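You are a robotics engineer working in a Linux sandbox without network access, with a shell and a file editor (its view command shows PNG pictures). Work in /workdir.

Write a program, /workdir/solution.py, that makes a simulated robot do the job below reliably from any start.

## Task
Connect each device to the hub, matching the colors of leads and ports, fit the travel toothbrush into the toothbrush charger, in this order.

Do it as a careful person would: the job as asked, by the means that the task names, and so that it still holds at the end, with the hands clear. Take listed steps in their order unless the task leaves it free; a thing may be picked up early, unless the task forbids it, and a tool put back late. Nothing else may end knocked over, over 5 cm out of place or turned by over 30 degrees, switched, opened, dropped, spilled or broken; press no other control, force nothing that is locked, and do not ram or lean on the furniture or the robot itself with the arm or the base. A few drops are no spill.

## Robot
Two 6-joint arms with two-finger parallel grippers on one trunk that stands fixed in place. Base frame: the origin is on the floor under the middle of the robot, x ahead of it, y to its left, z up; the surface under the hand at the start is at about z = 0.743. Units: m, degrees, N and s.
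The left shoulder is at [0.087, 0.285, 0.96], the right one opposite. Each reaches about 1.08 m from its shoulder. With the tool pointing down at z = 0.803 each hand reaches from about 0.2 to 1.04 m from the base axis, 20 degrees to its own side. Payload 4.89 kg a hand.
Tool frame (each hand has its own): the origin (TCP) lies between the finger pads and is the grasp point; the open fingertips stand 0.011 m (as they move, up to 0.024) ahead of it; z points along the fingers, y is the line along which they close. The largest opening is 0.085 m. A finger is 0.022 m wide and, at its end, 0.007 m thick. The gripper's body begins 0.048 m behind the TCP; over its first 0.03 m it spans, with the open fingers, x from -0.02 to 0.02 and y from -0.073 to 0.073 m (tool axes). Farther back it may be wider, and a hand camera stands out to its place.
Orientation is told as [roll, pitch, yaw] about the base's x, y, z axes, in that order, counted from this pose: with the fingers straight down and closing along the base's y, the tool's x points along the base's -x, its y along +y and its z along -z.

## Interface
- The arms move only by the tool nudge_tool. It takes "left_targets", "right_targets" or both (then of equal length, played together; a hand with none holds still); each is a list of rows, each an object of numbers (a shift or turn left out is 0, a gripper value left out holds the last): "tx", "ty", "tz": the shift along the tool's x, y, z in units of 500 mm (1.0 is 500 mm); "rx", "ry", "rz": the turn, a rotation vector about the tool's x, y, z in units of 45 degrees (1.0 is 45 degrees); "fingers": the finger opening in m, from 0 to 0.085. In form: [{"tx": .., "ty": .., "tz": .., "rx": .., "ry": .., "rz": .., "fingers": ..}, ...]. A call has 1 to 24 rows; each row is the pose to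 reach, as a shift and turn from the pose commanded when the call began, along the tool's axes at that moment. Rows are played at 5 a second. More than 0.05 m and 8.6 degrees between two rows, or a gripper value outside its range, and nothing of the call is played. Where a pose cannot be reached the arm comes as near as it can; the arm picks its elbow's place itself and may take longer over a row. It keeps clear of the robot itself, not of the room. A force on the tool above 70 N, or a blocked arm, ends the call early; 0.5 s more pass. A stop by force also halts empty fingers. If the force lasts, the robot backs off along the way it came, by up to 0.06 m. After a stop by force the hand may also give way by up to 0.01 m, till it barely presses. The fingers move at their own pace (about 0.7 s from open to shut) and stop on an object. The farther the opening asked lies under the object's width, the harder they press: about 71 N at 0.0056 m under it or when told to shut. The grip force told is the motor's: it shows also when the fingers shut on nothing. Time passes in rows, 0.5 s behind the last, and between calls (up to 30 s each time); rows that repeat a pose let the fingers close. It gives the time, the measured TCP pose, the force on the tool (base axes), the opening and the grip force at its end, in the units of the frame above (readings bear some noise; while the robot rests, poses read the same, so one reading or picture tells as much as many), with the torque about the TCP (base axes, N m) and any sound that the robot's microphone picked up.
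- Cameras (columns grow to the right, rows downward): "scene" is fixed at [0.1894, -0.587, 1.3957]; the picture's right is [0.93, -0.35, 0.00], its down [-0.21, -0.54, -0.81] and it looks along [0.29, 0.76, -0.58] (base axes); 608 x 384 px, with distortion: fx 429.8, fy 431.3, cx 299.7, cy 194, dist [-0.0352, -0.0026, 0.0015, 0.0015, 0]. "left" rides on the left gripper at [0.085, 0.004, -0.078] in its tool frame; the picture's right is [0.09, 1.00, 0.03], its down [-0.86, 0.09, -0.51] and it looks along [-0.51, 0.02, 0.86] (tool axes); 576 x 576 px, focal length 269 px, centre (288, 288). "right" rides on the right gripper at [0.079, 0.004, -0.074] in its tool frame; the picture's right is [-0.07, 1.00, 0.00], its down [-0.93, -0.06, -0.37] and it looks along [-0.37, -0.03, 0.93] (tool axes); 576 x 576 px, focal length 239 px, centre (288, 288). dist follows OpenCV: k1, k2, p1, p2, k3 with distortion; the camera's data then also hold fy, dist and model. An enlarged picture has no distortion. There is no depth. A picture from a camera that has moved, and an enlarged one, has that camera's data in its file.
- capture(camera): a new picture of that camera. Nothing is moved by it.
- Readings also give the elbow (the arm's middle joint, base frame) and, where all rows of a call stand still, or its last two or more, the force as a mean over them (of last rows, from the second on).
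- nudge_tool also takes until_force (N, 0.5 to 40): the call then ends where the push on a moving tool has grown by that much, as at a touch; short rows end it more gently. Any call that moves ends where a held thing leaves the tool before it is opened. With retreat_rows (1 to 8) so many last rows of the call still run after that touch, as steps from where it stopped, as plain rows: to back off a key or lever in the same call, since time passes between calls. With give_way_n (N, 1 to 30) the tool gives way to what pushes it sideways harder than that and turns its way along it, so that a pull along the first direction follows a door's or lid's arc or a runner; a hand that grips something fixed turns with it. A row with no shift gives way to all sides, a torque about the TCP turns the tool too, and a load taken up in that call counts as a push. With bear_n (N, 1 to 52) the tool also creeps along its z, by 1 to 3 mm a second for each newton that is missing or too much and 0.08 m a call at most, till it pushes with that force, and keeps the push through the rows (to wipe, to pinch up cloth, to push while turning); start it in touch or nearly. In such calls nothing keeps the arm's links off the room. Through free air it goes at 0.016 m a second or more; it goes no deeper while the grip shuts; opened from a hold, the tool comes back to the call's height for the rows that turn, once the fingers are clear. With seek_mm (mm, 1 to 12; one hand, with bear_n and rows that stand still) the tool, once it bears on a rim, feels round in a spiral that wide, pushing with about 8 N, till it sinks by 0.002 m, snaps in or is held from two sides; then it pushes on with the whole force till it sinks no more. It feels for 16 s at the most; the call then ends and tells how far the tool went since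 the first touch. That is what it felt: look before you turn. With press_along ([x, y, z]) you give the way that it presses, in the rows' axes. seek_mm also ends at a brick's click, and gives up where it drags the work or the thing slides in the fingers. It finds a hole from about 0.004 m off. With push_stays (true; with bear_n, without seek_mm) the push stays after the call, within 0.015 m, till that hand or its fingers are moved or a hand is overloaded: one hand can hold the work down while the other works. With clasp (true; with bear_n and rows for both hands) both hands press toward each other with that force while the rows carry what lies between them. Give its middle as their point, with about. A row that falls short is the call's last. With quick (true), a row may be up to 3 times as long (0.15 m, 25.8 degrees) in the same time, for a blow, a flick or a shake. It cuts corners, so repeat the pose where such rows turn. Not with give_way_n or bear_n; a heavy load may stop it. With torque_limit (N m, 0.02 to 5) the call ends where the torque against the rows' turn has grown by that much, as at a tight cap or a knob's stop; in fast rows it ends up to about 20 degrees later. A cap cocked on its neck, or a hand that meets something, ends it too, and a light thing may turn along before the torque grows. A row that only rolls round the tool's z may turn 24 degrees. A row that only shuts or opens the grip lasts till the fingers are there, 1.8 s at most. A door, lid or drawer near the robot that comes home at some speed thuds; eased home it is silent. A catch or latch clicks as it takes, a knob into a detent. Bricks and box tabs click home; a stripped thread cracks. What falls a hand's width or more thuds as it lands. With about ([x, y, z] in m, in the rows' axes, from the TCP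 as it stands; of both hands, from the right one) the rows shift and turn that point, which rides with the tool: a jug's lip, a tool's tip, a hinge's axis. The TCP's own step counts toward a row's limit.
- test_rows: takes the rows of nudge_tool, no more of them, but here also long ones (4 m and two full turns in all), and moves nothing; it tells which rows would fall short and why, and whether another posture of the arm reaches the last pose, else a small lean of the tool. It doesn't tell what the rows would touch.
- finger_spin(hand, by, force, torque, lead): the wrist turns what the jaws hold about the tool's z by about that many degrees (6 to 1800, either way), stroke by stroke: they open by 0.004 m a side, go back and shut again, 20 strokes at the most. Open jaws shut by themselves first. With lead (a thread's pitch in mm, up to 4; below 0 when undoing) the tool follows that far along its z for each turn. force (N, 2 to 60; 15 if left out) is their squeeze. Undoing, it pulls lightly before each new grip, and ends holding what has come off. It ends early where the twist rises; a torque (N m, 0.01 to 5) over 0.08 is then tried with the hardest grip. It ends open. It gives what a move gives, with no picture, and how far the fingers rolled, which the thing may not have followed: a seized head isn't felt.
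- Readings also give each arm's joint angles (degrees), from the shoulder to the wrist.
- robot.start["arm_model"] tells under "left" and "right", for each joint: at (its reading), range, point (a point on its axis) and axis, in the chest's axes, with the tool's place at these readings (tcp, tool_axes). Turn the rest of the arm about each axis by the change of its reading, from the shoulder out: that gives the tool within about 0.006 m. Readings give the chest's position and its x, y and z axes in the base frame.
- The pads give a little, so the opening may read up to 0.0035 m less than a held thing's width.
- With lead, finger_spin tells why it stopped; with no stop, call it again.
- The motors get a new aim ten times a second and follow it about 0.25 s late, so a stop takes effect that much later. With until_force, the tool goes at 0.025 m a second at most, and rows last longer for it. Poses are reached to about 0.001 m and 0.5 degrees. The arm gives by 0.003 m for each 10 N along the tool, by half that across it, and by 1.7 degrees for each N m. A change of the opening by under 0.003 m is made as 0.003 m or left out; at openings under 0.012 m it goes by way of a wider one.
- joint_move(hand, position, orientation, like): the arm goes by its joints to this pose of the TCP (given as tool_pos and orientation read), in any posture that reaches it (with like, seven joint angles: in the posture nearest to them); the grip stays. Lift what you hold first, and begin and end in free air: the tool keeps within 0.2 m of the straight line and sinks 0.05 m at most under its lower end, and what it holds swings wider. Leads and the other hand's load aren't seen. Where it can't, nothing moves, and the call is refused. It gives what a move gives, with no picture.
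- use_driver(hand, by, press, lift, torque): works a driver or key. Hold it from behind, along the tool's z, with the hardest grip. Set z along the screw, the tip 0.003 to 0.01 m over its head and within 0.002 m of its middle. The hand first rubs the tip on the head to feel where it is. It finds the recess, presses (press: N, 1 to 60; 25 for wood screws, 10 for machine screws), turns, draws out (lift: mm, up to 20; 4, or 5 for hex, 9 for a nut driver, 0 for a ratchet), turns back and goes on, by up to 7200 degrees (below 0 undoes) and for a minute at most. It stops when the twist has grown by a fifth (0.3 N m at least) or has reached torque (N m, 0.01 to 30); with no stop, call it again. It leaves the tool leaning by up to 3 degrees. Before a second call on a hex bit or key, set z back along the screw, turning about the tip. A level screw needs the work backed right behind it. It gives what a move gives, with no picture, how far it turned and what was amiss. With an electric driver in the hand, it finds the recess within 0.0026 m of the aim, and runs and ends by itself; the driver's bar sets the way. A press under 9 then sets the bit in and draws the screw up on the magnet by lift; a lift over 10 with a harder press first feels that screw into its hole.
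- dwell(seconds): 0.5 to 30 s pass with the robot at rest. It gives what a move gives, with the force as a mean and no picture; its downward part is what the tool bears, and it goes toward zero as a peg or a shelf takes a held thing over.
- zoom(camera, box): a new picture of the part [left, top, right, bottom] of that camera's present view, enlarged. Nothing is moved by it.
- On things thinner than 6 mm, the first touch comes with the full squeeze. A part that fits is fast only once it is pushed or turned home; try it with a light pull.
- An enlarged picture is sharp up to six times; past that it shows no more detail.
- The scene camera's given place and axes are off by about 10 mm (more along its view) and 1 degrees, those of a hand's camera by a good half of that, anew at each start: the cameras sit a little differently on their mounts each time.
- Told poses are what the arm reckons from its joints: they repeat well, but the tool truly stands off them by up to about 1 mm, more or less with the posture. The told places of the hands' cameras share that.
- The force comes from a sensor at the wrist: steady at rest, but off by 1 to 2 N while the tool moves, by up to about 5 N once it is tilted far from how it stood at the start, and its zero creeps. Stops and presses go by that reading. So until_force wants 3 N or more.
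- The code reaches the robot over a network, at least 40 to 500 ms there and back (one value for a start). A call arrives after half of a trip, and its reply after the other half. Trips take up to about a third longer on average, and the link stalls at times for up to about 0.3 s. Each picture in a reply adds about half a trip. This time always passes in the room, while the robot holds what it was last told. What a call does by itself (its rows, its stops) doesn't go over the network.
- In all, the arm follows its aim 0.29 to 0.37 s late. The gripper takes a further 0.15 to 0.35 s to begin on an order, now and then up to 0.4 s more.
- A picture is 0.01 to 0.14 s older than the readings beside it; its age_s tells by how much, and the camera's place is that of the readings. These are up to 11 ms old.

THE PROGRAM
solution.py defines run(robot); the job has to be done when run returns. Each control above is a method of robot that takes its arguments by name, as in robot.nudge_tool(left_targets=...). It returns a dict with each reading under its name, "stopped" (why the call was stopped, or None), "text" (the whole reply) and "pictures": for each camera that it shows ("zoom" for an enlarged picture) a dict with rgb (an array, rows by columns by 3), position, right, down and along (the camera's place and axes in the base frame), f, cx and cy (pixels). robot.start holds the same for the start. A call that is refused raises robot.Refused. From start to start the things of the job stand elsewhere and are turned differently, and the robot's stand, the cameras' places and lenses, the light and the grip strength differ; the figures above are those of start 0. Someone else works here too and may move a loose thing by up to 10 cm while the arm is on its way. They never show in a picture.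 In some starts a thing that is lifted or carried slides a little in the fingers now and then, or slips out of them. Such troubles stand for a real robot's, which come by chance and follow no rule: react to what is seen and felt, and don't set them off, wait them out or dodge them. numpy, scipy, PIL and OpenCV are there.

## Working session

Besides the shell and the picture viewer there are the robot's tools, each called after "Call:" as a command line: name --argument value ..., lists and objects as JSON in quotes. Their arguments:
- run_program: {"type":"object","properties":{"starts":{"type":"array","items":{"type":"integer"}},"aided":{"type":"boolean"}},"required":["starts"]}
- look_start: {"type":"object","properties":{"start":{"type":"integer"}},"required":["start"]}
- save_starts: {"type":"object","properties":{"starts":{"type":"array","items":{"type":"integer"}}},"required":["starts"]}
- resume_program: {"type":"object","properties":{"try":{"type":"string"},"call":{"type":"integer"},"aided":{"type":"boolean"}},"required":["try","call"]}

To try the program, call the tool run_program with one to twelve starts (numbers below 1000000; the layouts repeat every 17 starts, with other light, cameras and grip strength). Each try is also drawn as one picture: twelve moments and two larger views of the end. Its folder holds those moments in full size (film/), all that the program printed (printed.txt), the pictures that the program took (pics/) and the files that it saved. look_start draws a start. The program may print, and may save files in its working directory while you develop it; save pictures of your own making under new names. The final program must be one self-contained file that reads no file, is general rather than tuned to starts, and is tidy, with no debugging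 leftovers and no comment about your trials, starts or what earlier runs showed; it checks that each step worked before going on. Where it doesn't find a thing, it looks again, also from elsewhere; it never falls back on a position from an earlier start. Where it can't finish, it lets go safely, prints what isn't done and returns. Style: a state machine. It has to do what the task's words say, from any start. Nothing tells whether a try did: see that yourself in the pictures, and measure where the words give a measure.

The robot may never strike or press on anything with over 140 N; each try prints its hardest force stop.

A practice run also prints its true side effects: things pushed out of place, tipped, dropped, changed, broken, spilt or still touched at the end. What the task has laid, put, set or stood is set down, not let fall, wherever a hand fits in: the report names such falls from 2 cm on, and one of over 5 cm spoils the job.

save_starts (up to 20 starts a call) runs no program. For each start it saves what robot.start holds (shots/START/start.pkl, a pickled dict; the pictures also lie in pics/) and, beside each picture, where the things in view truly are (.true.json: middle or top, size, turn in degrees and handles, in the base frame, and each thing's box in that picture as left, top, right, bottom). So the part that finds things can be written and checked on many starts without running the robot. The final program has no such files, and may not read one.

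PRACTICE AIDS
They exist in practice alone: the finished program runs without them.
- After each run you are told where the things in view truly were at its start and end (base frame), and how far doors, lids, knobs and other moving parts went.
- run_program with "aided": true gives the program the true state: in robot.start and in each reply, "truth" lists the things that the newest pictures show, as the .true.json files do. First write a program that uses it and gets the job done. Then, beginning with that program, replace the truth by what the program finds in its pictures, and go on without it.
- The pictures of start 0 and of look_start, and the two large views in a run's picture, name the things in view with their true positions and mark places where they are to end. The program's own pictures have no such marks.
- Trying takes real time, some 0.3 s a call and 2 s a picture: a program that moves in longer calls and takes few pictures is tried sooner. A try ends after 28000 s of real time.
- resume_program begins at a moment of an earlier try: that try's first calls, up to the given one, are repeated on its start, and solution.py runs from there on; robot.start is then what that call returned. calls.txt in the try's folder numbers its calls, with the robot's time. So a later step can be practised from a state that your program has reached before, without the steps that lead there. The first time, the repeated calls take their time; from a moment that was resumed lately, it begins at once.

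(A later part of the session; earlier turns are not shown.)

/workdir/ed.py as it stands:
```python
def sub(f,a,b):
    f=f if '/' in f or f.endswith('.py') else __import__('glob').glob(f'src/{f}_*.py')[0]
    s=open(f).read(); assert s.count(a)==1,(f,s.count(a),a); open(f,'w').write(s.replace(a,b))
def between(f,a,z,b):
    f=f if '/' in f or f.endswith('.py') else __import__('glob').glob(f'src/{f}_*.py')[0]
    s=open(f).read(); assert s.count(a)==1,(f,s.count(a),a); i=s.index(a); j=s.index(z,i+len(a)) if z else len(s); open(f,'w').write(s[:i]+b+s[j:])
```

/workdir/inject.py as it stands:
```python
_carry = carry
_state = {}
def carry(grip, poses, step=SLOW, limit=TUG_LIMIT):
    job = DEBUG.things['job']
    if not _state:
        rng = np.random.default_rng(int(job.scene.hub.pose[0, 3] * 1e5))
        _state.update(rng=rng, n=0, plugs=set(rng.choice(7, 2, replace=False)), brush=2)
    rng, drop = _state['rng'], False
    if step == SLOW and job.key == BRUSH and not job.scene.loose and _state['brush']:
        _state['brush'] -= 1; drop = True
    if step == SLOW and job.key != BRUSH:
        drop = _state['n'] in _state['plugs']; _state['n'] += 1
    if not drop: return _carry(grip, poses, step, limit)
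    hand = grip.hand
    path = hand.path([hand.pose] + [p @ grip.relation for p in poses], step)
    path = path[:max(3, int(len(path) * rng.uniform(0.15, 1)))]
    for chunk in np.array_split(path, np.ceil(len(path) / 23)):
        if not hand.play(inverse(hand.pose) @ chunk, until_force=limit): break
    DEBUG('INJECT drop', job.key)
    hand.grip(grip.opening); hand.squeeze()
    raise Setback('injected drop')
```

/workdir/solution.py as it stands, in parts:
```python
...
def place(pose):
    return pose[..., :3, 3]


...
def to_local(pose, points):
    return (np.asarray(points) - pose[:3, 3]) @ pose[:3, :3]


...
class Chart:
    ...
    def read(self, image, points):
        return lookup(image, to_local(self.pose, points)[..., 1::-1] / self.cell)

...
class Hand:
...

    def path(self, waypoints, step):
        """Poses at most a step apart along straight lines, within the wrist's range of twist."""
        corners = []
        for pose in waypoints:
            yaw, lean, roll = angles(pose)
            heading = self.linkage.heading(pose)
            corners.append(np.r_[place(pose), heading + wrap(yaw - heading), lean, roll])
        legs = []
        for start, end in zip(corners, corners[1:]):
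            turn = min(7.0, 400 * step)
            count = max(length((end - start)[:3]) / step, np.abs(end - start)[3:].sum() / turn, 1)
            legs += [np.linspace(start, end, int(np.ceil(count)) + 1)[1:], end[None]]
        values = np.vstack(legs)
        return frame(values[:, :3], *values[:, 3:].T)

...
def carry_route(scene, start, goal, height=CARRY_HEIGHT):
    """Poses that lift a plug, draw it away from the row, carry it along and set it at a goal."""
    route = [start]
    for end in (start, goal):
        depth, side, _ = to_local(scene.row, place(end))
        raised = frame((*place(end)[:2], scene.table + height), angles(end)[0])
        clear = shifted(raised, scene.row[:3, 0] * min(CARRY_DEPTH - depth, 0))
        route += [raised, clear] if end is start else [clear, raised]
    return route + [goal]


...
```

```bash
cd /workdir && cat build.py && python3 build.py && wc -l solution.py && grep -n -i "debug\|truth\|inject\|open(\|start \?[0-9]\|trial\|earlier run" solution.py; python3 - <<'E'
import ast,re,collections
src=open('/workdir/solution.py').read()
t=ast.parse(src)
names=collections.Counter(re.findall(r'[A-Za-z_][A-Za-z_0-9]*',src))
for n in ast.walk(t):
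    if isinstance(n,(ast.FunctionDef,ast.ClassDef)) and names[n.name]<2: print('unused def',n.name)
    if isinstance(n,ast.Name) and isinstance(n.ctx,ast.Store) and names[n.id]<2: print('unused name',n.id,n.lineno)
    if isinstance(n,ast.alias) and names[(n.asname or n.name).split('.')[-1]]<2: print('unused import',n.name)
# unused locals
for f in ast.walk(t):
    if isinstance(f,ast.FunctionDef):
        st={n.id for n in ast.walk(f) if isinstance(n,ast.Name) and isinstance(n.ctx,ast.Store)}|{a.arg for a in f.args.args}
        ld={n.id for n in ast.walk(f) if isinstance(n,ast.Name) and isinstance(n.ctx,ast.Load)}
        u=st-ld-{'_','self'}
        if u: print(f.name,f.lineno,u)
print(max(map(len,src.splitlines())))
E
grep -n -B3 "^# -----" solution.py | head -70
```

```text
import sys,glob,re
dev=len(sys.argv)>1
text='\n'.join(open(f).read().rstrip('\n')+'\n\n' for f in sorted(glob.glob('src/*.py'))).rstrip('\n')+'\n'
devtext=open('dev_head.py').read()+text+open('dev_tail.py').read()+(open('inject.py').read() if 'inject' in sys.argv else '')
open('devsol.py','w').write(devtext)
clean=''.join(l for l in text.splitlines(True) if not l.lstrip().startswith('DEBUG'))
if not (dev and sys.argv[1]=='only'): open('solution.py','w').write(devtext if dev else clean)
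print(len(clean.splitlines()),'lines')
2138 lines
2138 solution.py
unused def with_eye_at
unused def survey
unused def pick_plug
unused def push_plug
unused def lay_plug
unused def check_ports
unused def pick_brush
unused def park_brush
unused def seat_brush
unused def recover
carry_route 1371 {'side'}
outlines 297 {'eye'}
100
65-    return key[0], ROUND if key[1] == FLAT else FLAT
66-
67-
68:# --------------------------------------------------------------------------------- geometry
--
188-    return covered
189-
190-
191:# ----------------------------------------------------------------------------------- vision
--
496-    pose: np.ndarray = field(compare=False)
497-
498-
499:# ------------------------------------------------------------------------------------ hands
--
704-        return View(self, self.robot.zoom(camera=self.side, box=box)["pictures"]["zoom"])
705-
706-
707:# ------------------------------------------------------------------------------------ scene
--
928-        raise Setback(f"neither hand can get a view of {np.round(target, 2)}")
929-
930-
931:# ---------------------------------------------------------------------------- finding the row
--
1068-    return scene.devices[best]
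1069-
1070-
1071:# ------------------------------------------------------------------- finding the loose things
--
1356-        for out in (0, 0.005)])
1357-
1358-
1359:# ------------------------------------------------------------------------ planning the order
--
1492-    return np.min(margins, 0)
1493-
1494-
1495:# ---------------------------------------------------------------------------- choosing grips
--
1673-    raise Setback("there is no room for a grip")
1674-
1675-
1676:# --------------------------------------------------------------------------------- handling
--
1877-    return cheapest_spot(poses, costs, reached & np.any(onward, 0))
1878-
1879-
1880:# ---------------------------------------------------------------------------- state machine
```

```bash
cd /workdir && cat src/4_scene.py src/5_find.py
```

```text
# ------------------------------------------------------------------------------------ scene

HUB_SOLIDS = [((0, -0.078, 0), (0.072, 0.078, 0.056)),
              ((0.02, -0.097, 0), (0.05, 0.097, 0.005))]
BASE_SOLIDS = [((0, -0.035, 0), (0.07, 0.035, 0.048)),
               ((0.024, -0.053, 0), (0.046, 0.053, 0.005))]
CUP_SOLIDS = [((0.014, -0.021, 0), (0.056, 0.021, CUP_RIM))]
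# Room for whichever other device it is: a handle with a nozzle, a tank or a mirror.
DEVICE_SOLIDS = [((0.005, -0.012, 0), (0.03, 0.012, 0.126)),
                 ((0.002, -0.005, 0.12), (0.022, 0.005, 0.191)),
                 ((0.031, -0.031, 0), (0.07, 0.031, 0.141)),
                 ((0.034, -0.048, 0.09), (0.06, 0.048, 0.191))]
WALL_SOLIDS = [((TABLE_BACK, -2, -1), (2, 2, 2)),
               ((-2, TABLE_SIDE + 0.05, -1), (2, 2, 2))]
TRUNK = Box(np.eye(4), (-0.3, -0.3, 0), (0.13, 0.3, 1.15))


@dataclass
class Scene:
    """What is known of the table and the things on it; plugs go by colour and kind."""
    hub: Body = None
    devices: dict = field(default_factory=dict)
    charger: Body = None
    brush: Body = None
    plugs: dict = field(default_factory=dict)
    cords: dict = field(default_factory=dict)
    seated: set = field(default_factory=set)

    @staticmethod
    def footing(device):
        return device.pose @ frame(-Z * STRIPE_HEIGHT * device.scale)

    @property
    def row(self):
        return self.footing(self.hub)

    @property
    def table(self):
        return self.row[2, 3] if self.hub else TABLE_GUESS

    @property
    def facing(self):
        return angles(self.row)[0] if self.hub else 0.0

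    @property
    def loose(self):
        return [key for key in PLUGS if key not in self.seated]

    def socket_owner(self, key):
        colour, kind = key
        return self.hub if kind == FLAT else self.devices[colour]

    def seated_plug(self, key):
        """A plug as it sits when it is home in its port."""
        owner = self.socket_owner(key)
        middle = np.array([-PLUG_LENGTH / 2, owner.shape.places[key[0]], PORT_ABOVE_STRIPE])
        return Body(PlugShape(*key), owner.pose @ frame(middle * owner.scale), owner.scale)

    def in_port(self, key, plug):
        """Whether a plug has its nose in its port, home or not."""
        out, *aside = to_local(self.seated_plug(key).pose, plug.point(X * PLUG_LENGTH / 2))
        return length(aside) < 0.003 and out > PLUG_LENGTH / 2 - PLUG_NOSE

    def swap_ends(self, key):
        """Put right that a plug was taken for the one at the other end of its lead."""
        swap = {key: partner_of(key), partner_of(key): key}
        self.plugs = {swap.get(end, end): plug for end, plug in self.plugs.items()}

    def cup(self, height, device=None):
        """A point on the axis of the charger's cup."""
        return (device or self.charger).point((CUP_DEPTH_IN_DEVICE, 0, height - STRIPE_HEIGHT))

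    def cord_points(self):
        """Points along all the cords, as if these lay flat on the table."""
        lines = [resample(line, 400) + Z * (self.table + 0.004) for line in self.cords.values()]
        return np.vstack([np.zeros((0, 3)), *lines])

    def fixtures(self):
        """The hub and the devices, which are screwed to the table."""
        parts = [(self.hub, HUB_SOLIDS)] if self.hub else []
        parts += [(device, BASE_SOLIDS + (CUP_SOLIDS if device is self.charger else DEVICE_SOLIDS))
                  for device in self.devices.values()]
        return [Box(self.footing(body), low, high, body.scale)
                for body, solids in parts for low, high in solids]

    def brush_solids(self):
        if self.brush is None:
            return []
        return [Box(self.brush.pose, (-r, -r, -BAND_HEIGHT), (r, r, top - BAND_HEIGHT),
                    self.brush.scale)
                for r, top in ((BRUSH_RADIUS, BRUSH_HANDLE + 0.01), (0.009, BRUSH_LENGTH))]

    def plug_solids(self, keys):
        halves = {kind: np.array([PLUG_LENGTH, width, PLUG_HEIGHT]) / 2
                  for kind, width in PLUG_WIDTH.items()}
        return [Box(plug.pose, -halves[key[1]], halves[key[1]], plug.scale)
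                for key, plug in self.plugs.items() if key in keys]

    def room(self):
        walls = [Box(self.row, low, high) for low, high in WALL_SOLIDS] if self.hub else []
        return [TRUNK] + walls + self.fixtures()

    def obstacles(self):
        return self.room() + self.brush_solids()


def gap_to(boxes, points):
    return np.min([box.distance(points) for box in boxes], 0)


def line_of_sight(yaw, slant):
    """The direction that slants from straight down toward a bearing."""
    return direction(yaw) * np.sin(np.radians(slant)) - Z * np.cos(np.radians(slant))


class Pilot:
    """Moves one hand at a time, clear of the other and of what stands on the table."""

    def __init__(self, robot, scene):
        self.scene = scene
        self.hands = [Hand(robot, "left"), Hand(robot, "right")]

    def other(self, hand):
        return self.hands[hand is self.hands[0]]

    def by_nearness(self, *points):
        """Both hands, first the one that has the shorter reach to these points."""
        return sorted(self.hands, key=lambda hand: length(points - hand.linkage.base).max())

    def clearance(self, hand, poses, opening, boxes=None, load=()):
        """For each pose, the gap between arm and obstacles; -1 where it is out of reach."""
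        poses = np.reshape(poses, (-1, 4, 4))
        reached, _, arm = hand.linkage.solve(poses)
        spheres = np.vstack([hand.spheres(opening), *load])
        centres = spheres[:, :3] @ poses[:, :3, :3].transpose(0, 2, 1) + place(poses)[:, None]
        radii = np.r_[spheres[:, 3], np.full(arm.shape[1], hand.ARM_RADIUS)]
        centres = np.hstack([centres, arm])
        off_shoulder = (centres - self.other(hand).linkage.base) * (1, 1, 0.5)
        gaps = np.minimum(gap_to(boxes or self.scene.obstacles(), centres),
                          length(off_shoulder) - hand.SHOULDER_SWEEP)
        over_table = arm[..., 2] - self.scene.table - hand.ARM_OVER_TABLE
        return np.where(reached, np.hstack([gaps - radii, over_table]).min(1), -1)

    def clearest(self, hand, routes, opening, boxes=None, load=()):
        """The route that keeps best off the obstacles, earlier ones preferred, and its gap."""
        gaps = [self.clearance(hand, hand.path(route, 0.012), opening, boxes, load)
                for route in routes]
        crowding = [np.sum(np.maximum(0.012 - gap, 0) ** 2) + 4e-5 * rank / len(routes)
                    for rank, gap in enumerate(gaps)]
        best = int(np.argmin(crowding))
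        return routes[best], gaps[best].min()

    def way_up(self, hand, pose, opening, first=0.03):
        """The clearest route from a pose up to the safe height, and its gap."""
        ahead, left = self.scene.row[:3, :2].T
        draws = [first * pose[:3, 2], first * Z, (first + 0.04) * pose[:3, 2]]
        swerves = [0 * Z, -0.04 * ahead, 0.03 * left, -0.03 * left, 0.04 * ahead]
        routes = []
        for swerve, draw in itertools.product(swerves, draws):
            free = shifted(pose, draw + swerve)
            top = max(self.scene.table + SAFE_HEIGHT, free[2, 3])
            routes.append([pose, shifted(pose, draw), free, at_height(free, top)])
        return self.clearest(hand, routes, opening)

    def rise(self, hand):
        height = self.scene.table + SAFE_HEIGHT
        if hand.pose[2, 3] > height - 0.01:
            return
        if self.scene.devices:
            hand.go(self.way_up(hand, hand.pose, hand.opening)[0][1:], 2 * SLOW)
        else:
            hand.go([at_height(hand.pose, height)])

    def park(self, hand, away_from=None):
        """Wait over the hand's own side of the table, farther out if a point is to be left free."""
        spots = self.scene.row @ frame([(-0.1, side * hand.outward, SURVEY_HEIGHT)
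                                        for side in (0.46, 0.55, 0.72)])
        spot = spots[0]
        for farther in spots[1:]:
            crowded = away_from is not None and (spot[1, 3] - away_from[1]) * hand.outward < 0.3
            if crowded and self.clearance(hand, farther, FULLY_OPEN)[0] > 0.02:
                spot = farther
        beyond = away_from is not None and (hand.pose[1, 3] - spot[1, 3]) * hand.outward > 0
        parked = length(place(spots if beyond else spot) - place(hand.pose)).min() < 0.01
        if not parked:
            self.rise(hand)
            hand.move([spot], fingers=FULLY_OPEN)

    def fly(self, hand, pose, fingers=FULLY_OPEN):
        """Go to a pose at or above the safe height, with the other hand out of the way."""
        if self.scene.hub:
            self.park(self.other(hand), place(pose))
        self.rise(hand)
        hand.move([pose], fingers=fingers)

    def vantages(self, hand, target, sight, yaw, lean, roll=0.0, height=SAFE_HEIGHT):
        """Poses, turned as given, from which the camera sees a target along a line of sight."""
        poses = frame(Z * (self.scene.table + height), yaw, lean, roll)
        eyes = place(poses @ hand.mount)
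        return shifted(poses, target + sight * (eyes[..., 2:] - target[2]) / sight[2] - eyes)

    def viewpoint(self, hand, target, sight, height):
        """The handiest pose from which a hand sees a target along a line of sight, if any."""
        yaws, leans, _ = lattice(np.arange(-180, 180, 15), (-12, 0, 12, 25, 35), 0).reshape(-1, 3).T
        poses = self.vantages(hand, target, sight, self.scene.facing + yaws, leans, height=height)
        ahead, aside, _ = np.degrees(np.arcsin(np.clip(sight @ poses[:, :3, :3], -1, 1))).T
        turn = np.abs(wrap(self.scene.facing + yaws - angles(hand.pose)[0]))
        effort = turn + np.abs(yaws) + np.abs(ahead - 14) + 0.3 * leans + 20 * (leans < 0)
        usable = (ahead > -8) & (ahead < 26) & (np.abs(aside) < 27)
        usable[usable] = self.clearance(hand, poses[usable], FULLY_OPEN) > 0.01
        return poses[np.where(usable, effort, np.inf).argmin()] if usable.any() else None

    def look(self, hand, target, radius, sight, height=SAFE_HEIGHT):
        """An enlarged view of a target; if need be from the other hand, or from more above."""
        lookers = hand, self.other(hand)
        for steepenings, looker in itertools.product(((0, 0.3), (0.8, 2)), lookers):
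            for steepening in steepenings:
                pose = self.viewpoint(looker, target, unit(sight - Z * steepening), height)
                if pose is not None:
                    self.fly(looker, pose)
                    return looker.zoom(target, radius)
        raise Setback(f"neither hand can get a view of {np.round(target, 2)}")
# ---------------------------------------------------------------------------- finding the row

LEVEL = 1e-4
CALIBRATION_VIEWS = [
    # Bearing and slant of the line of sight; yaw, lean and roll of the hand.
    (-35, 40, -70, 25, 0), (15, 40, -35, 25, 20), (35, 42, 0, 15, 0), (10, 40, 10, 25, 22),
    (0, 40, 0, 42, 0), (0, 30, 0, 5, 0), (-10, 40, -10, 25, -22), (-35, 42, 0, 15, 0),
    (-15, 40, 35, 25, -20), (35, 40, 70, 25, 0),
]


def stripe_patches(y):
    bar = (y - 0.010, y + 0.010)
    return [((-0.0015, 0.0015), bar, 1), ((0.006, 0.012), bar, -1), ((-0.012, -0.006), bar, -0.4),
            ((-0.003, 0.003), (y - 0.028, y - 0.021), -0.4),
            ((-0.003, 0.003), (y + 0.021, y + 0.028), -0.4)]


def match_stripes(view, chart, shape, yaws):
    """The best places for a set of stripes in a chart of one view."""
    layers = [(view.sample(view.mask[colour], chart.points) / len(shape.places), stripe_patches(y))
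              for colour, y in shape.places.items()]
    return chart.search(layers, yaws, 0.45, 0.03)


def fit_stripes(body, view):
    """Stripes fitted to one view alone, from a place that may be off by a few centimetres."""
    chart = Chart(body.pose, (-0.05, 0.05), (-0.12, 0.12), 0.001)
    spread = (0.004, 0.004, 0.004, 2, 2, 3, 0.05)
    fits = [fit(replace(body, pose=match.pose), [view], spread)
            for match in match_stripes(view, chart, body.shape, (-3, 0, 3))[:1]]
    return best_supported(fits + [replace(body, support=0)])


def dark_spots(views):
    """Places on the table that are dark in all views over about the hub's size."""
    chart = Chart(frame(Z * (TABLE_GUESS + 0.03)), (0.35, 1.0), (-0.5, 0.5), 0.005)
    dark = np.min([view.sample(view.grey < 0.55 * np.percentile(view.grey, 70), chart.points)
                   for view in views], 0)
    patches = [((-0.025, 0.025), (-0.06, 0.06), 1), ((-0.12, -0.08), (-0.06, 0.06), -1)]
    return chart.search([(dark, patches)], [0], 0.25, 0.12)


def find_hub(pilot, attempt):
    """The hub, roughly placed: a dark box with a stripe of each colour on its front."""
    ahead, lean = [(0.42, 15), (0.55, 5), (0.36, 25)][attempt % 3]
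    for hand in pilot.hands:
        pilot.rise(hand)
    for hand in sorted(pilot.hands, key=lambda hand: -hand.pose[1, 3] * hand.outward):
        pilot.fly(hand, frame((ahead, 0.33 * hand.outward, TABLE_GUESS + 0.36),
                              -30 * hand.outward, lean))
    for spot in dark_spots([hand.capture() for hand in pilot.hands])[:3]:
        front = at_height(shifted(spot.pose, -0.03 * X), TABLE_GUESS + STRIPE_HEIGHT)
        hand = pilot.by_nearness(place(front))[attempt % 2]
        view = pilot.look(hand, place(front), 0.13, line_of_sight(0, 38))
        chart = Chart(front, (-0.08, 0.08), (-0.15, 0.15), 0.0015)
        shapes = [Stripes(dict(zip(order, HUB_PORT_PITCH * np.array([1, 0, -1]))))
                  for order in itertools.permutations(COLOURS)]
        found = [Body(shape, match.pose, support=match.score) for shape in shapes
                 for match in match_stripes(view, chart, shape, np.arange(-30, 31, 3))]
        if found:
            hub = fit_stripes(best_supported(found), view)
            if hub.support > 0.5:
                return replace(hub, pose=frame(place(hub.pose), angles(hub.pose)[0]))
    raise Setback("the hub is not in sight")


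def calibrate(pilot, hand):
    """Find how a camera sits on its hand from views of the hub; returns the hub as it sees it."""
    scene, sightings = pilot.scene, []
    hub, target = scene.hub, place(scene.hub.pose)
    for bearing_, slant, yaw, lean, roll in CALIBRATION_VIEWS:
        sight = line_of_sight(scene.facing + bearing_, slant)
        pilot.fly(hand, pilot.vantages(hand, target, sight, scene.facing + yaw, lean, roll))
        view = hand.zoom(target, 0.09)
        seen = fit_stripes(hub, view)
        if seen.support > 0.5:
            sightings += sight_edges(seen, [view], 0.0008)[0]
    if len({id(sighting.view) for sighting in sightings}) < len(CALIBRATION_VIEWS) - 3:
        raise Setback(f"the {hand.side} camera saw too little of the hub")
    spread = (0.03, 0.03, 0.03, LEVEL, LEVEL, 3, 0.05) + (0.008,) * 3 + (0.8,) * 3
    change = None
    for softness in (0.01, 0.002, 0.0005):
        change = adjust(hub, sightings, spread, softness, change)
    hand.mount_error = hand.mount_error @ small_motion(change[7:])
    return varied(hub, change)


def measure_device(pilot, hand, guess):
    target, facing = place(guess.pose), pilot.scene.facing
    views = [pilot.look(hand, target, 0.04, line_of_sight(facing + yaw, 40)) for yaw in (-25, 25)]
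    return fit(guess, views, (0.003, 0.005, 0.001, LEVEL, LEVEL, 0.3, 0.05))


def find_devices(pilot, attempt):
    """Add each device that stands in line with the hub, found by its stripe, to the scene."""
    scene = pilot.scene
    sight = line_of_sight(scene.facing + (0, 30, -30)[attempt % 3], 38)
    for distance, hand in itertools.product((0.235, 0.47), pilot.hands[::-1]):
        missing = [colour for colour in COLOURS if colour not in scene.devices]
        if not missing:
            return
        stretch = scene.hub.pose @ frame(Y * distance * hand.outward)
        view = pilot.look(hand, place(stretch), 0.14, sight)
        chart = Chart(stretch, (-0.04, 0.04), (-0.15, 0.15), 0.001)
        for colour in missing:
            shape = Stripes({colour: 0.0})
            for match in match_stripes(view, chart, shape, [0])[:2]:
                if abs(to_local(scene.row, place(match.pose))[0]) < 0.015:
                    device = measure_device(pilot, hand, Body(shape, match.pose))
                    if device.support > 0.55:
                        scene.devices[colour] = device
                        break
    if len(scene.devices) < len(COLOURS):
        raise Setback("a device is not in sight")


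def rim_contrast(view, centre, scale):
    """How strongly the edges of a cup's rim show all round a point."""
    radii = scale * np.arange(CUP_RADII[0] - 0.001, CUP_RADII[1] + 0.002, 0.0005)
    spokes = direction(np.arange(0, 360, 3))[:, None] * radii[:, None]
    grey = ndimage.uniform_filter1d(view.sample(view.grey, centre + spokes), 15, 0, mode="wrap")
    steps = np.abs(grey[:, 2:] - grey[:, :-2]).max(1) / (grey.mean() + 1)
    return np.percentile(steps, 25)


def find_charger(pilot, attempt):
    """The device that carries an open cup."""
    scene, contrast = pilot.scene, {}
    for colour, device in sorted(scene.devices.items(), key=lambda item: -item[1].pose[1, 3]):
        rim = scene.cup(CUP_RIM, device)
        sight = line_of_sight(scene.facing + 120 * attempt, 10)
        view = pilot.look(pilot.by_nearness(rim)[0], rim, 0.05, sight)
        contrast[colour] = rim_contrast(view, rim, device.scale)
    DEBUG('rim', contrast)
    second, best = sorted(contrast, key=contrast.get)[-2:]
    if contrast[best] < 2 * contrast[second]:
        raise Setback("the charger cannot be told from the other devices")
    return scene.devices[best]
```

```bash
cd /workdir && cat src/6_survey.py
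```

```text
# ------------------------------------------------------------------- finding the loose things

CORD_STEP = 0.008
CORD_LENGTHS = (0.33, 0.48)
PLUG_PATCHES = [((-0.011, 0.011), (-0.005, 0.005), 1), ((-0.027, -0.016), (-0.002, 0.002), 0.3),
                ((0.019, 0.026), (-0.006, 0.006), -0.3), ((-0.011, 0.011), (0.014, 0.019), -0.25),
                ((-0.011, 0.011), (-0.019, -0.014), -0.25)]
SEARCH_STATIONS = [(0.06, -0.33), (-0.14, -0.3), (-0.12, 0), (0.2, 0), (0.2, -0.4),
                   (0.15, 0.35), (-0.12, 0.35)]


def opened(mask, radius):
    return cv2.morphologyEx(mask.astype(np.uint8), cv2.MORPH_OPEN, disc(radius)) > 0


def overhead_views(pilot, attempt):
    """Pictures of the table's middle and both its sides."""
    scene = pilot.scene
    inner = min(pilot.hands, key=lambda hand: abs(to_local(scene.row, place(hand.pose))[1]))
    sight = line_of_sight(scene.facing + (0, 50, -50)[attempt % 3], 30 if attempt else 3)
    views = [pilot.look(inner, to_world(scene.row, (-0.14, 0, 0)), 0.28, sight, SURVEY_HEIGHT)]
    for hand in pilot.hands:
        pilot.park(hand)
    return views + [hand.zoom(to_world(scene.row, (-0.11, 0.33 * hand.outward, 0)), 0.29)
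                    for hand in pilot.hands]


def colour_maps(chart, views, screens):
    """For each colour, where it shows on a chart, taken from the steepest unblocked view."""
    steepness = []
    for view in views:
        free = ~view.paint([box.corners() for box in screens], grow=1)
        steepness.append(unit(view.eye - chart.points)[..., 2] * view.sample(free, chart.points))
    best, seen = np.argmax(steepness, 0), np.max(steepness, 0) > 0.3
    maps = {}
    for colour in COLOURS:
        image = seen * np.choose(best, [view.sample(view.mask[colour], chart.points)
                                        for view in views])
        maps[colour] = image * ~opened(image > 0.5, 0.018 / chart.cell)
    return maps


def views_of(point, views, screens):
    """The views that show a point, the nearest first."""
    showing = [view for view in views if view.frames(view.project(point), 20)
               and not hidden(screens, point, view.eye)]
    return sorted(showing, key=lambda view: length(view.eye - point))


def locate_plugs(scene, colour, chart, image, views):
    """The loose plugs of a lead, told apart by how well the outline of each kind fits."""
    keys = [key for key in scene.loose if key[0] == colour]
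    screens = scene.fixtures() + scene.brush_solids()
    spread = (0.004, 0.004, 0.001, 1, 2, 8, 0.005)
    options = []
    for match in chart.search([(image, PLUG_PATCHES)], np.arange(0, 360, 12), 0.55, 0.024)[:4]:
        showing = views_of(place(match.pose), views, screens)[:1]
        options.append({key: best_supported([
            fit(replace(scene.seated_plug(key), pose=match.pose @ frame(yaw=yaw)), showing,
                spread, (0.004, 0.002), screens) for yaw in (0, 180)]) for key in keys})
        DEBUG('   cand', colour, match.score, to_local(scene.row, place(match.pose))[:2], {k[1]: b.support for k, b in options[-1].items()})
    choices = [{key: option[key] for key, option in zip(keys, picked)
                if option and option[key].support > 0.3}
               for picked in itertools.permutations(options + [None] * len(keys), len(keys))]
    return max(choices, key=lambda choice: sum(plug.support for plug in choice.values()))


def trace_cord(chart, image, first, last):
    """The smooth line through a colour map from the tail of one plug to that of the other."""
    start, end = (plug.point(-X * PLUG_TAIL) * (1, 1, 0) for plug in (first, last))
    turns = np.linspace(-36, 36, 13)
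    paths, yaws, scores = start[None, None], angles(first.pose)[:1] + 180, np.zeros(1)
    best, best_score = None, -np.inf
    for step in range(1, int(CORD_LENGTHS[1] / CORD_STEP)):
        parents = np.repeat(np.arange(len(paths)), len(turns))
        yaws = (yaws[:, None] + turns).ravel()
        tips = paths[parents, -1] + CORD_STEP * direction(yaws)
        fresh = length(paths[parents] - tips[:, None]).min(1) > 0.6 * CORD_STEP
        scores = (scores[:, None] - (turns / 50) ** 2).ravel() + fresh * chart.read(image, tips)
        order = np.argsort(-scores)
        states = np.c_[tips[:, :2] / 0.003, wrap(yaws) / 12].round()[order]
        keep = order[np.sort(np.unique(states, axis=0, return_index=True)[1])[:500]]
        paths = np.hstack([paths[parents[keep]], tips[keep, None]])
        yaws, scores = yaws[keep], scores[keep]
        finish = (scores - 0.4 * step - length(paths[:, -1] - end) / 0.004
                  - np.abs(wrap(yaws - angles(last.pose)[0])) / 20)
        if step * CORD_STEP > CORD_LENGTHS[0] and finish.max() > best_score:
            best, best_score = paths[finish.argmax()], finish.max()
    return np.vstack([best[:-1], end])


def still_shows(body, views, screens):
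    """False if the views that should show a coloured body show little of it there."""
    shares = []
    for view in views_of(place(body.pose), views, screens):
        colour, outline = body.shape.outlines(to_local(body.pose, view.eye) / body.scale)[0]
        polygon = view.project(body.point(outline)).round().astype(np.int32)
        inside = cv2.fillPoly(np.zeros(view.grey.shape, np.uint8), [polygon], 1)
        inside = cv2.erode(inside, disc(1)) > 0
        if inside.sum() > 20:
            shares.append(view.mask[colour][inside].mean())
    DEBUG('   shows', shares)
    return not shares or max(shares) > 0.3


def survey_leads(scene, views):
    """Bring the places of the plugs and the runs of the cords up to date."""
    scene.seated = {key for key in scene.seated
                    if still_shows(scene.seated_plug(key), views, scene.obstacles())}
    scene.plugs = {key: scene.seated_plug(key) for key in scene.seated}
    chart = Chart(scene.row @ frame(Z * PLUG_HEIGHT / 2), (-0.42, 0.18), (-0.62, 0.62), 0.0015)
    screens = scene.fixtures() + scene.brush_solids() + scene.plug_solids(scene.seated)
    scene.cords = {}
    for colour, image in colour_maps(chart, views, screens).items():
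        if any(key[0] == colour for key in scene.loose):
            scene.plugs.update(locate_plugs(scene, colour, chart, image, views))
        if all((colour, kind) in scene.plugs for kind in KINDS):
            nearness = 1 / (1 + (ndimage.distance_transform_edt(image < 0.4) / 2) ** 2)
            ends = [scene.plugs[colour, kind] for kind in KINDS]
            scene.cords[colour] = trace_cord(chart, nearness, *ends)


def band_blobs(view, pixel_size):
    """The middles of the stout blobs that have the band's colour, the largest first."""
    blobs = opened(view.mask[BRUSH_COLOUR], 0.004 / pixel_size).astype(np.uint8)
    _, _, stats, middles = cv2.connectedComponentsWithStats(blobs)
    return middles[1:][np.argsort(-stats[1:, cv2.CC_STAT_AREA])]


def band_guesses(scene, view):
    """For each blob of its colour, the standing or lying toothbrush that explains it best."""
    scale, screens = scene.charger.scale, scene.fixtures()
    guesses = []
    for pixel in band_blobs(view, view.pixel_size(view.on_level(
            np.array(view.grey.shape) / 2, scene.table)))[:6]:
        standing = frame(view.on_level(pixel, scene.table + BAND_HEIGHT * scale))
        standing = shifted(standing, BRUSH_RADIUS * direction(bearing(place(standing) - view.eye)))
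        top = view.on_level(pixel, scene.table + 1.6 * BRUSH_RADIUS * scale)
        lying = frame(top - 0.6 * Z * BRUSH_RADIUS * scale, np.arange(0, 180, 20), -90)
        guesses.append(best_supported([fit_brush(Body(BandShape(), pose, scale), [view], screens)
                                       for pose in (standing, *lying)]))
    return sorted(guesses, key=lambda body: -body.support)


def upright(brush):
    return tilt_of(brush.pose) < 11


def fit_brush(guess, views, screens):
    if upright(guess):
        spread = (0.006, 0.006, 0.0005, 0.3, 0.3, LEVEL, 0.005)
    else:
        spread = (0.002, 0.006, 0.006, 12, 3, LEVEL, 0.005)
    return fit(guess, views, spread, (0.008, 0.004, 0.002, 0.001), screens)


def fit_leaning_brush(guess, views, screens):
    """The toothbrush at any height and tilt, begun where the rays to its band come together."""
    across, moments = np.zeros((3, 3)), np.zeros(3)
    for view in views:
        blobs = band_blobs(view, view.pixel_size(place(guess.pose)))
        for ray in view.rays(blobs[:1]):
            across += np.eye(3) - np.outer(ray, ray)
            moments += view.eye - ray * (ray @ view.eye)
    if np.linalg.eigvalsh(across)[0] < 0.02:
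        return replace(guess, support=0)
    centre = np.linalg.solve(across, moments)
    starts = [frame(centre, yaw, -tilt) for tilt in (25, 50, 75) for yaw in range(0, 360, 45)]
    return best_supported([
        fit(replace(guess, pose=pose), views, (0.008, 0.008, 0.008, 15, 15, LEVEL, 0.005),
            (0.012, 0.008, 0.004, 0.002, 0.001), screens) for pose in starts])


def sights_around(scene, target, slant, screens):
    """Two or three lines of sight to a target, well apart and as little blocked as can be."""
    around = target + lattice(*[(-0.008, 0, 0.008)] * 2, 0.004)
    blocked = {yaw: hidden(screens, around, target - 0.3 * line_of_sight(yaw, slant)).mean()
               for yaw in scene.facing + np.array([-105, 0, 105, -65, 65, -38, 38, 180, -145, 145])}
    yaws = []
    for yaw in sorted(blocked, key=blocked.get):
        wanted = len(yaws) < (2 if blocked[yaw] else 3)
        if wanted and all(abs(wrap(yaw - other)) > 35 for other in yaws):
            yaws.append(yaw)
    return [line_of_sight(yaw, slant) for yaw in sorted(yaws)]


def handle_contrast(brush, views):
    """How much brighter than its surroundings the place of the toothbrush's thick end is."""
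    axis = np.outer(np.linspace(0.006, 0.034, 12) - BAND_HEIGHT, Z)
    contrast = 0
    for view in views:
        across = BRUSH_RADIUS * direction(bearing(to_local(brush.pose, view.eye)) + 90)
        for offset, weight in ((-1.5, -1), (-0.65, 1), (0.65, 1), (1.5, -1)):
            contrast += weight * view.sample(view.grey, brush.point(axis + offset * across)).mean()
    return contrast


def measure_brush(pilot, guess):
    """The toothbrush as seen from several sides, with its foot told from its head."""
    scene, target, screens = pilot.scene, place(guess.pose), pilot.scene.fixtures()
    views = [pilot.look(pilot.by_nearness(target)[0], target, 0.085, sight)
             for sight in sights_around(scene, target, 35, screens)]
    brush = fit_brush(guess, views, screens)
    DEBUG('   brush', brush)
    if brush.support < 0.65:
        brush = best_supported([brush, fit_leaning_brush(guess, views, screens)])
        DEBUG('   leaning brush', brush)
    if upright(brush):
        return brush
    flipped = replace(brush, pose=brush.pose @ frame(roll=180))
    DEBUG('   ends', handle_contrast(brush, views), handle_contrast(flipped, views))
    possible = [body for body in (brush, flipped)
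                if body.point(Z * (BRUSH_LENGTH - BAND_HEIGHT))[2] > scene.table - 0.01]
    return max(possible or [brush], key=lambda body: handle_contrast(body, views))


def brush_candidates(pilot, attempt):
    """Where the toothbrush may be: as last known, then as seen near there and anywhere else."""
    scene = pilot.scene
    stations = [to_world(scene.row, (*spot, BAND_HEIGHT)) for spot in SEARCH_STATIONS]
    if scene.brush:
        yield scene.brush
        stations.insert(0, place(at_height(scene.brush.pose, scene.table)))
    sight = line_of_sight(scene.facing + (0, 50, -50)[attempt % 3], 25)
    for station in stations:
        view = pilot.look(pilot.by_nearness(station)[0], station, 0.2, sight, SURVEY_HEIGHT)
        yield from [guess for guess in band_guesses(scene, view)[:2]
                    if guess.support > (0.2 if attempt else 0.4)]
    yield Body(BandShape(), frame(scene.cup(CUP_FLOOR + BAND_HEIGHT)), scene.charger.scale)


def find_brush(pilot, attempt):
    for guess in brush_candidates(pilot, attempt):
        DEBUG('   brush guess', guess)
        brush = measure_brush(pilot, guess)
        if brush.support > 0.55:
            return brush
    raise Setback("the toothbrush is not in sight")


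def inspect_plug(pilot, hand, key):
    """A loose plug as measured from close by, and the points taken up by leads around it.

    Seen from so near, it may turn out to be the plug at the lead's other end.
    """
    scene, guess = pilot.scene, pilot.scene.plugs[key].pose
    screens = scene.obstacles() + scene.plug_solids(scene.seated)
    views = [pilot.look(hand, place(guess) + 0.01 * Z, 0.075, sight)
             for sight in sights_around(scene, place(guess), 27, screens)]
    fits = []
    for home in [scene.seated_plug(end) for end in scene.loose if end[0] == key[0]]:
        rolled = frame(0.002 * Z, roll=90 if home.shape.kind == FLAT else 45)
        levels = frame(place(guess), angles(guess)[0] + np.array([0, 180]))
        poses = [*levels, *levels @ rolled]
        if length(place(guess)[:2] - place(home.pose)[:2]) < 0.03:
            poses += [home.pose, home.pose @ frame(-0.006 * X)]
        fits += [fit(replace(home, pose=pose), views, (0.004, 0.004, 0.003, 12, 8, 8, 0.005),
                     screens=screens) for pose in poses]
    plug = best_supported(fits)
    DEBUG('inspect', key, plug.shape.kind[0], plug, DEBUG.true((key[0], plug.shape.kind), plug))
    if plug.support < 0.45:
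        raise Setback(f"the {name_of(key)} is not where it was seen")
    return plug, clutter_around(plug, views, scene.table)


def clutter_around(plug, views, table):
    """Points near a plug that the views agree to be part of a cord or of another plug."""
    level = frame((*place(plug.pose)[:2], table), angles(plug.pose)[0])
    local = lattice(np.arange(-0.068, 0.058, 0.001), np.arange(-0.033, 0.033, 0.001),
                    np.arange(0.0015, 0.056, 0.0012)).reshape(-1, 3)
    past_tail = -local[:, 0] - PLUG_TAIL * plug.scale
    own_cord = ((past_tail > -0.003) & (np.abs(local[:, 1]) < 0.003 + 0.35 * past_tail)
                & (local[:, 2] < plug.point(-X * PLUG_TAIL)[2] - table + 0.004))
    points = to_world(level, local[~own_cord])
    on_plug, votes = 0, []
    for view in views:
        size = view.pixel_size(place(plug.pose))
        pixels = view.project(points)
        outline = view.paint([plug.point(solid) for solid in plug.shape.solids], 0.001 / size)
        on_plug = on_plug + lookup(outline, pixels)
        votes.append([lookup(cv2.erode(mask.astype(np.uint8), disc(0.0007 / size)), pixels) > 0.5
                      for mask in view.mask.values()])
    votes, most = np.array(votes), min(2, len(views))
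    return points[votes.any(1).all(0) & (votes.sum(0).max(0) >= most) & (on_plug < most - 0.5)]


def measure_seated_plug(scene, key, views):
    """A plug in its port, which may stand out of it by some millimetres."""
    home = scene.seated_plug(key)
    return best_supported([
        fit(replace(home, pose=home.pose @ frame(-X * out)), views,
            (0.003, 0.002, 0.0003, 1, 2, 3, 0.005), (0.003, 0.0015, 0.001))
        for out in (0, 0.005)])
```

```bash
cd /workdir && python3 - <<'E'
from ed import *
between('3','    def with_eye_at','    def path','')
sub('7','        depth, side, _ = to_local(scene.row, place(end))\n','        depth = to_local(scene.row, place(end))[0]\n')
E
python3 build.py && python3 -c "import solution" && grep -n -A3 -B6 "def path" solution.py; cp solution.py runs/clean_020.py
```

```text
2133 lines
628-    def pads(self):
629-        """The finger pads as they stand now."""
630-        half, tip = self.opening / 2, -finger_reach(self.opening)
631-        return [Box(self.pose, (-PAD_HALF_WIDTH, y, tip), (PAD_HALF_WIDTH, y + 0.007, tip + 0.04))
632-                for y in (half + 0.0003, -half - 0.0073)]
633-
634:    def path(self, waypoints, step):
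635-        """Poses at most a step apart along straight lines, within the wrist's range of twist."""
636-        corners = []
637-        for pose in waypoints:
```

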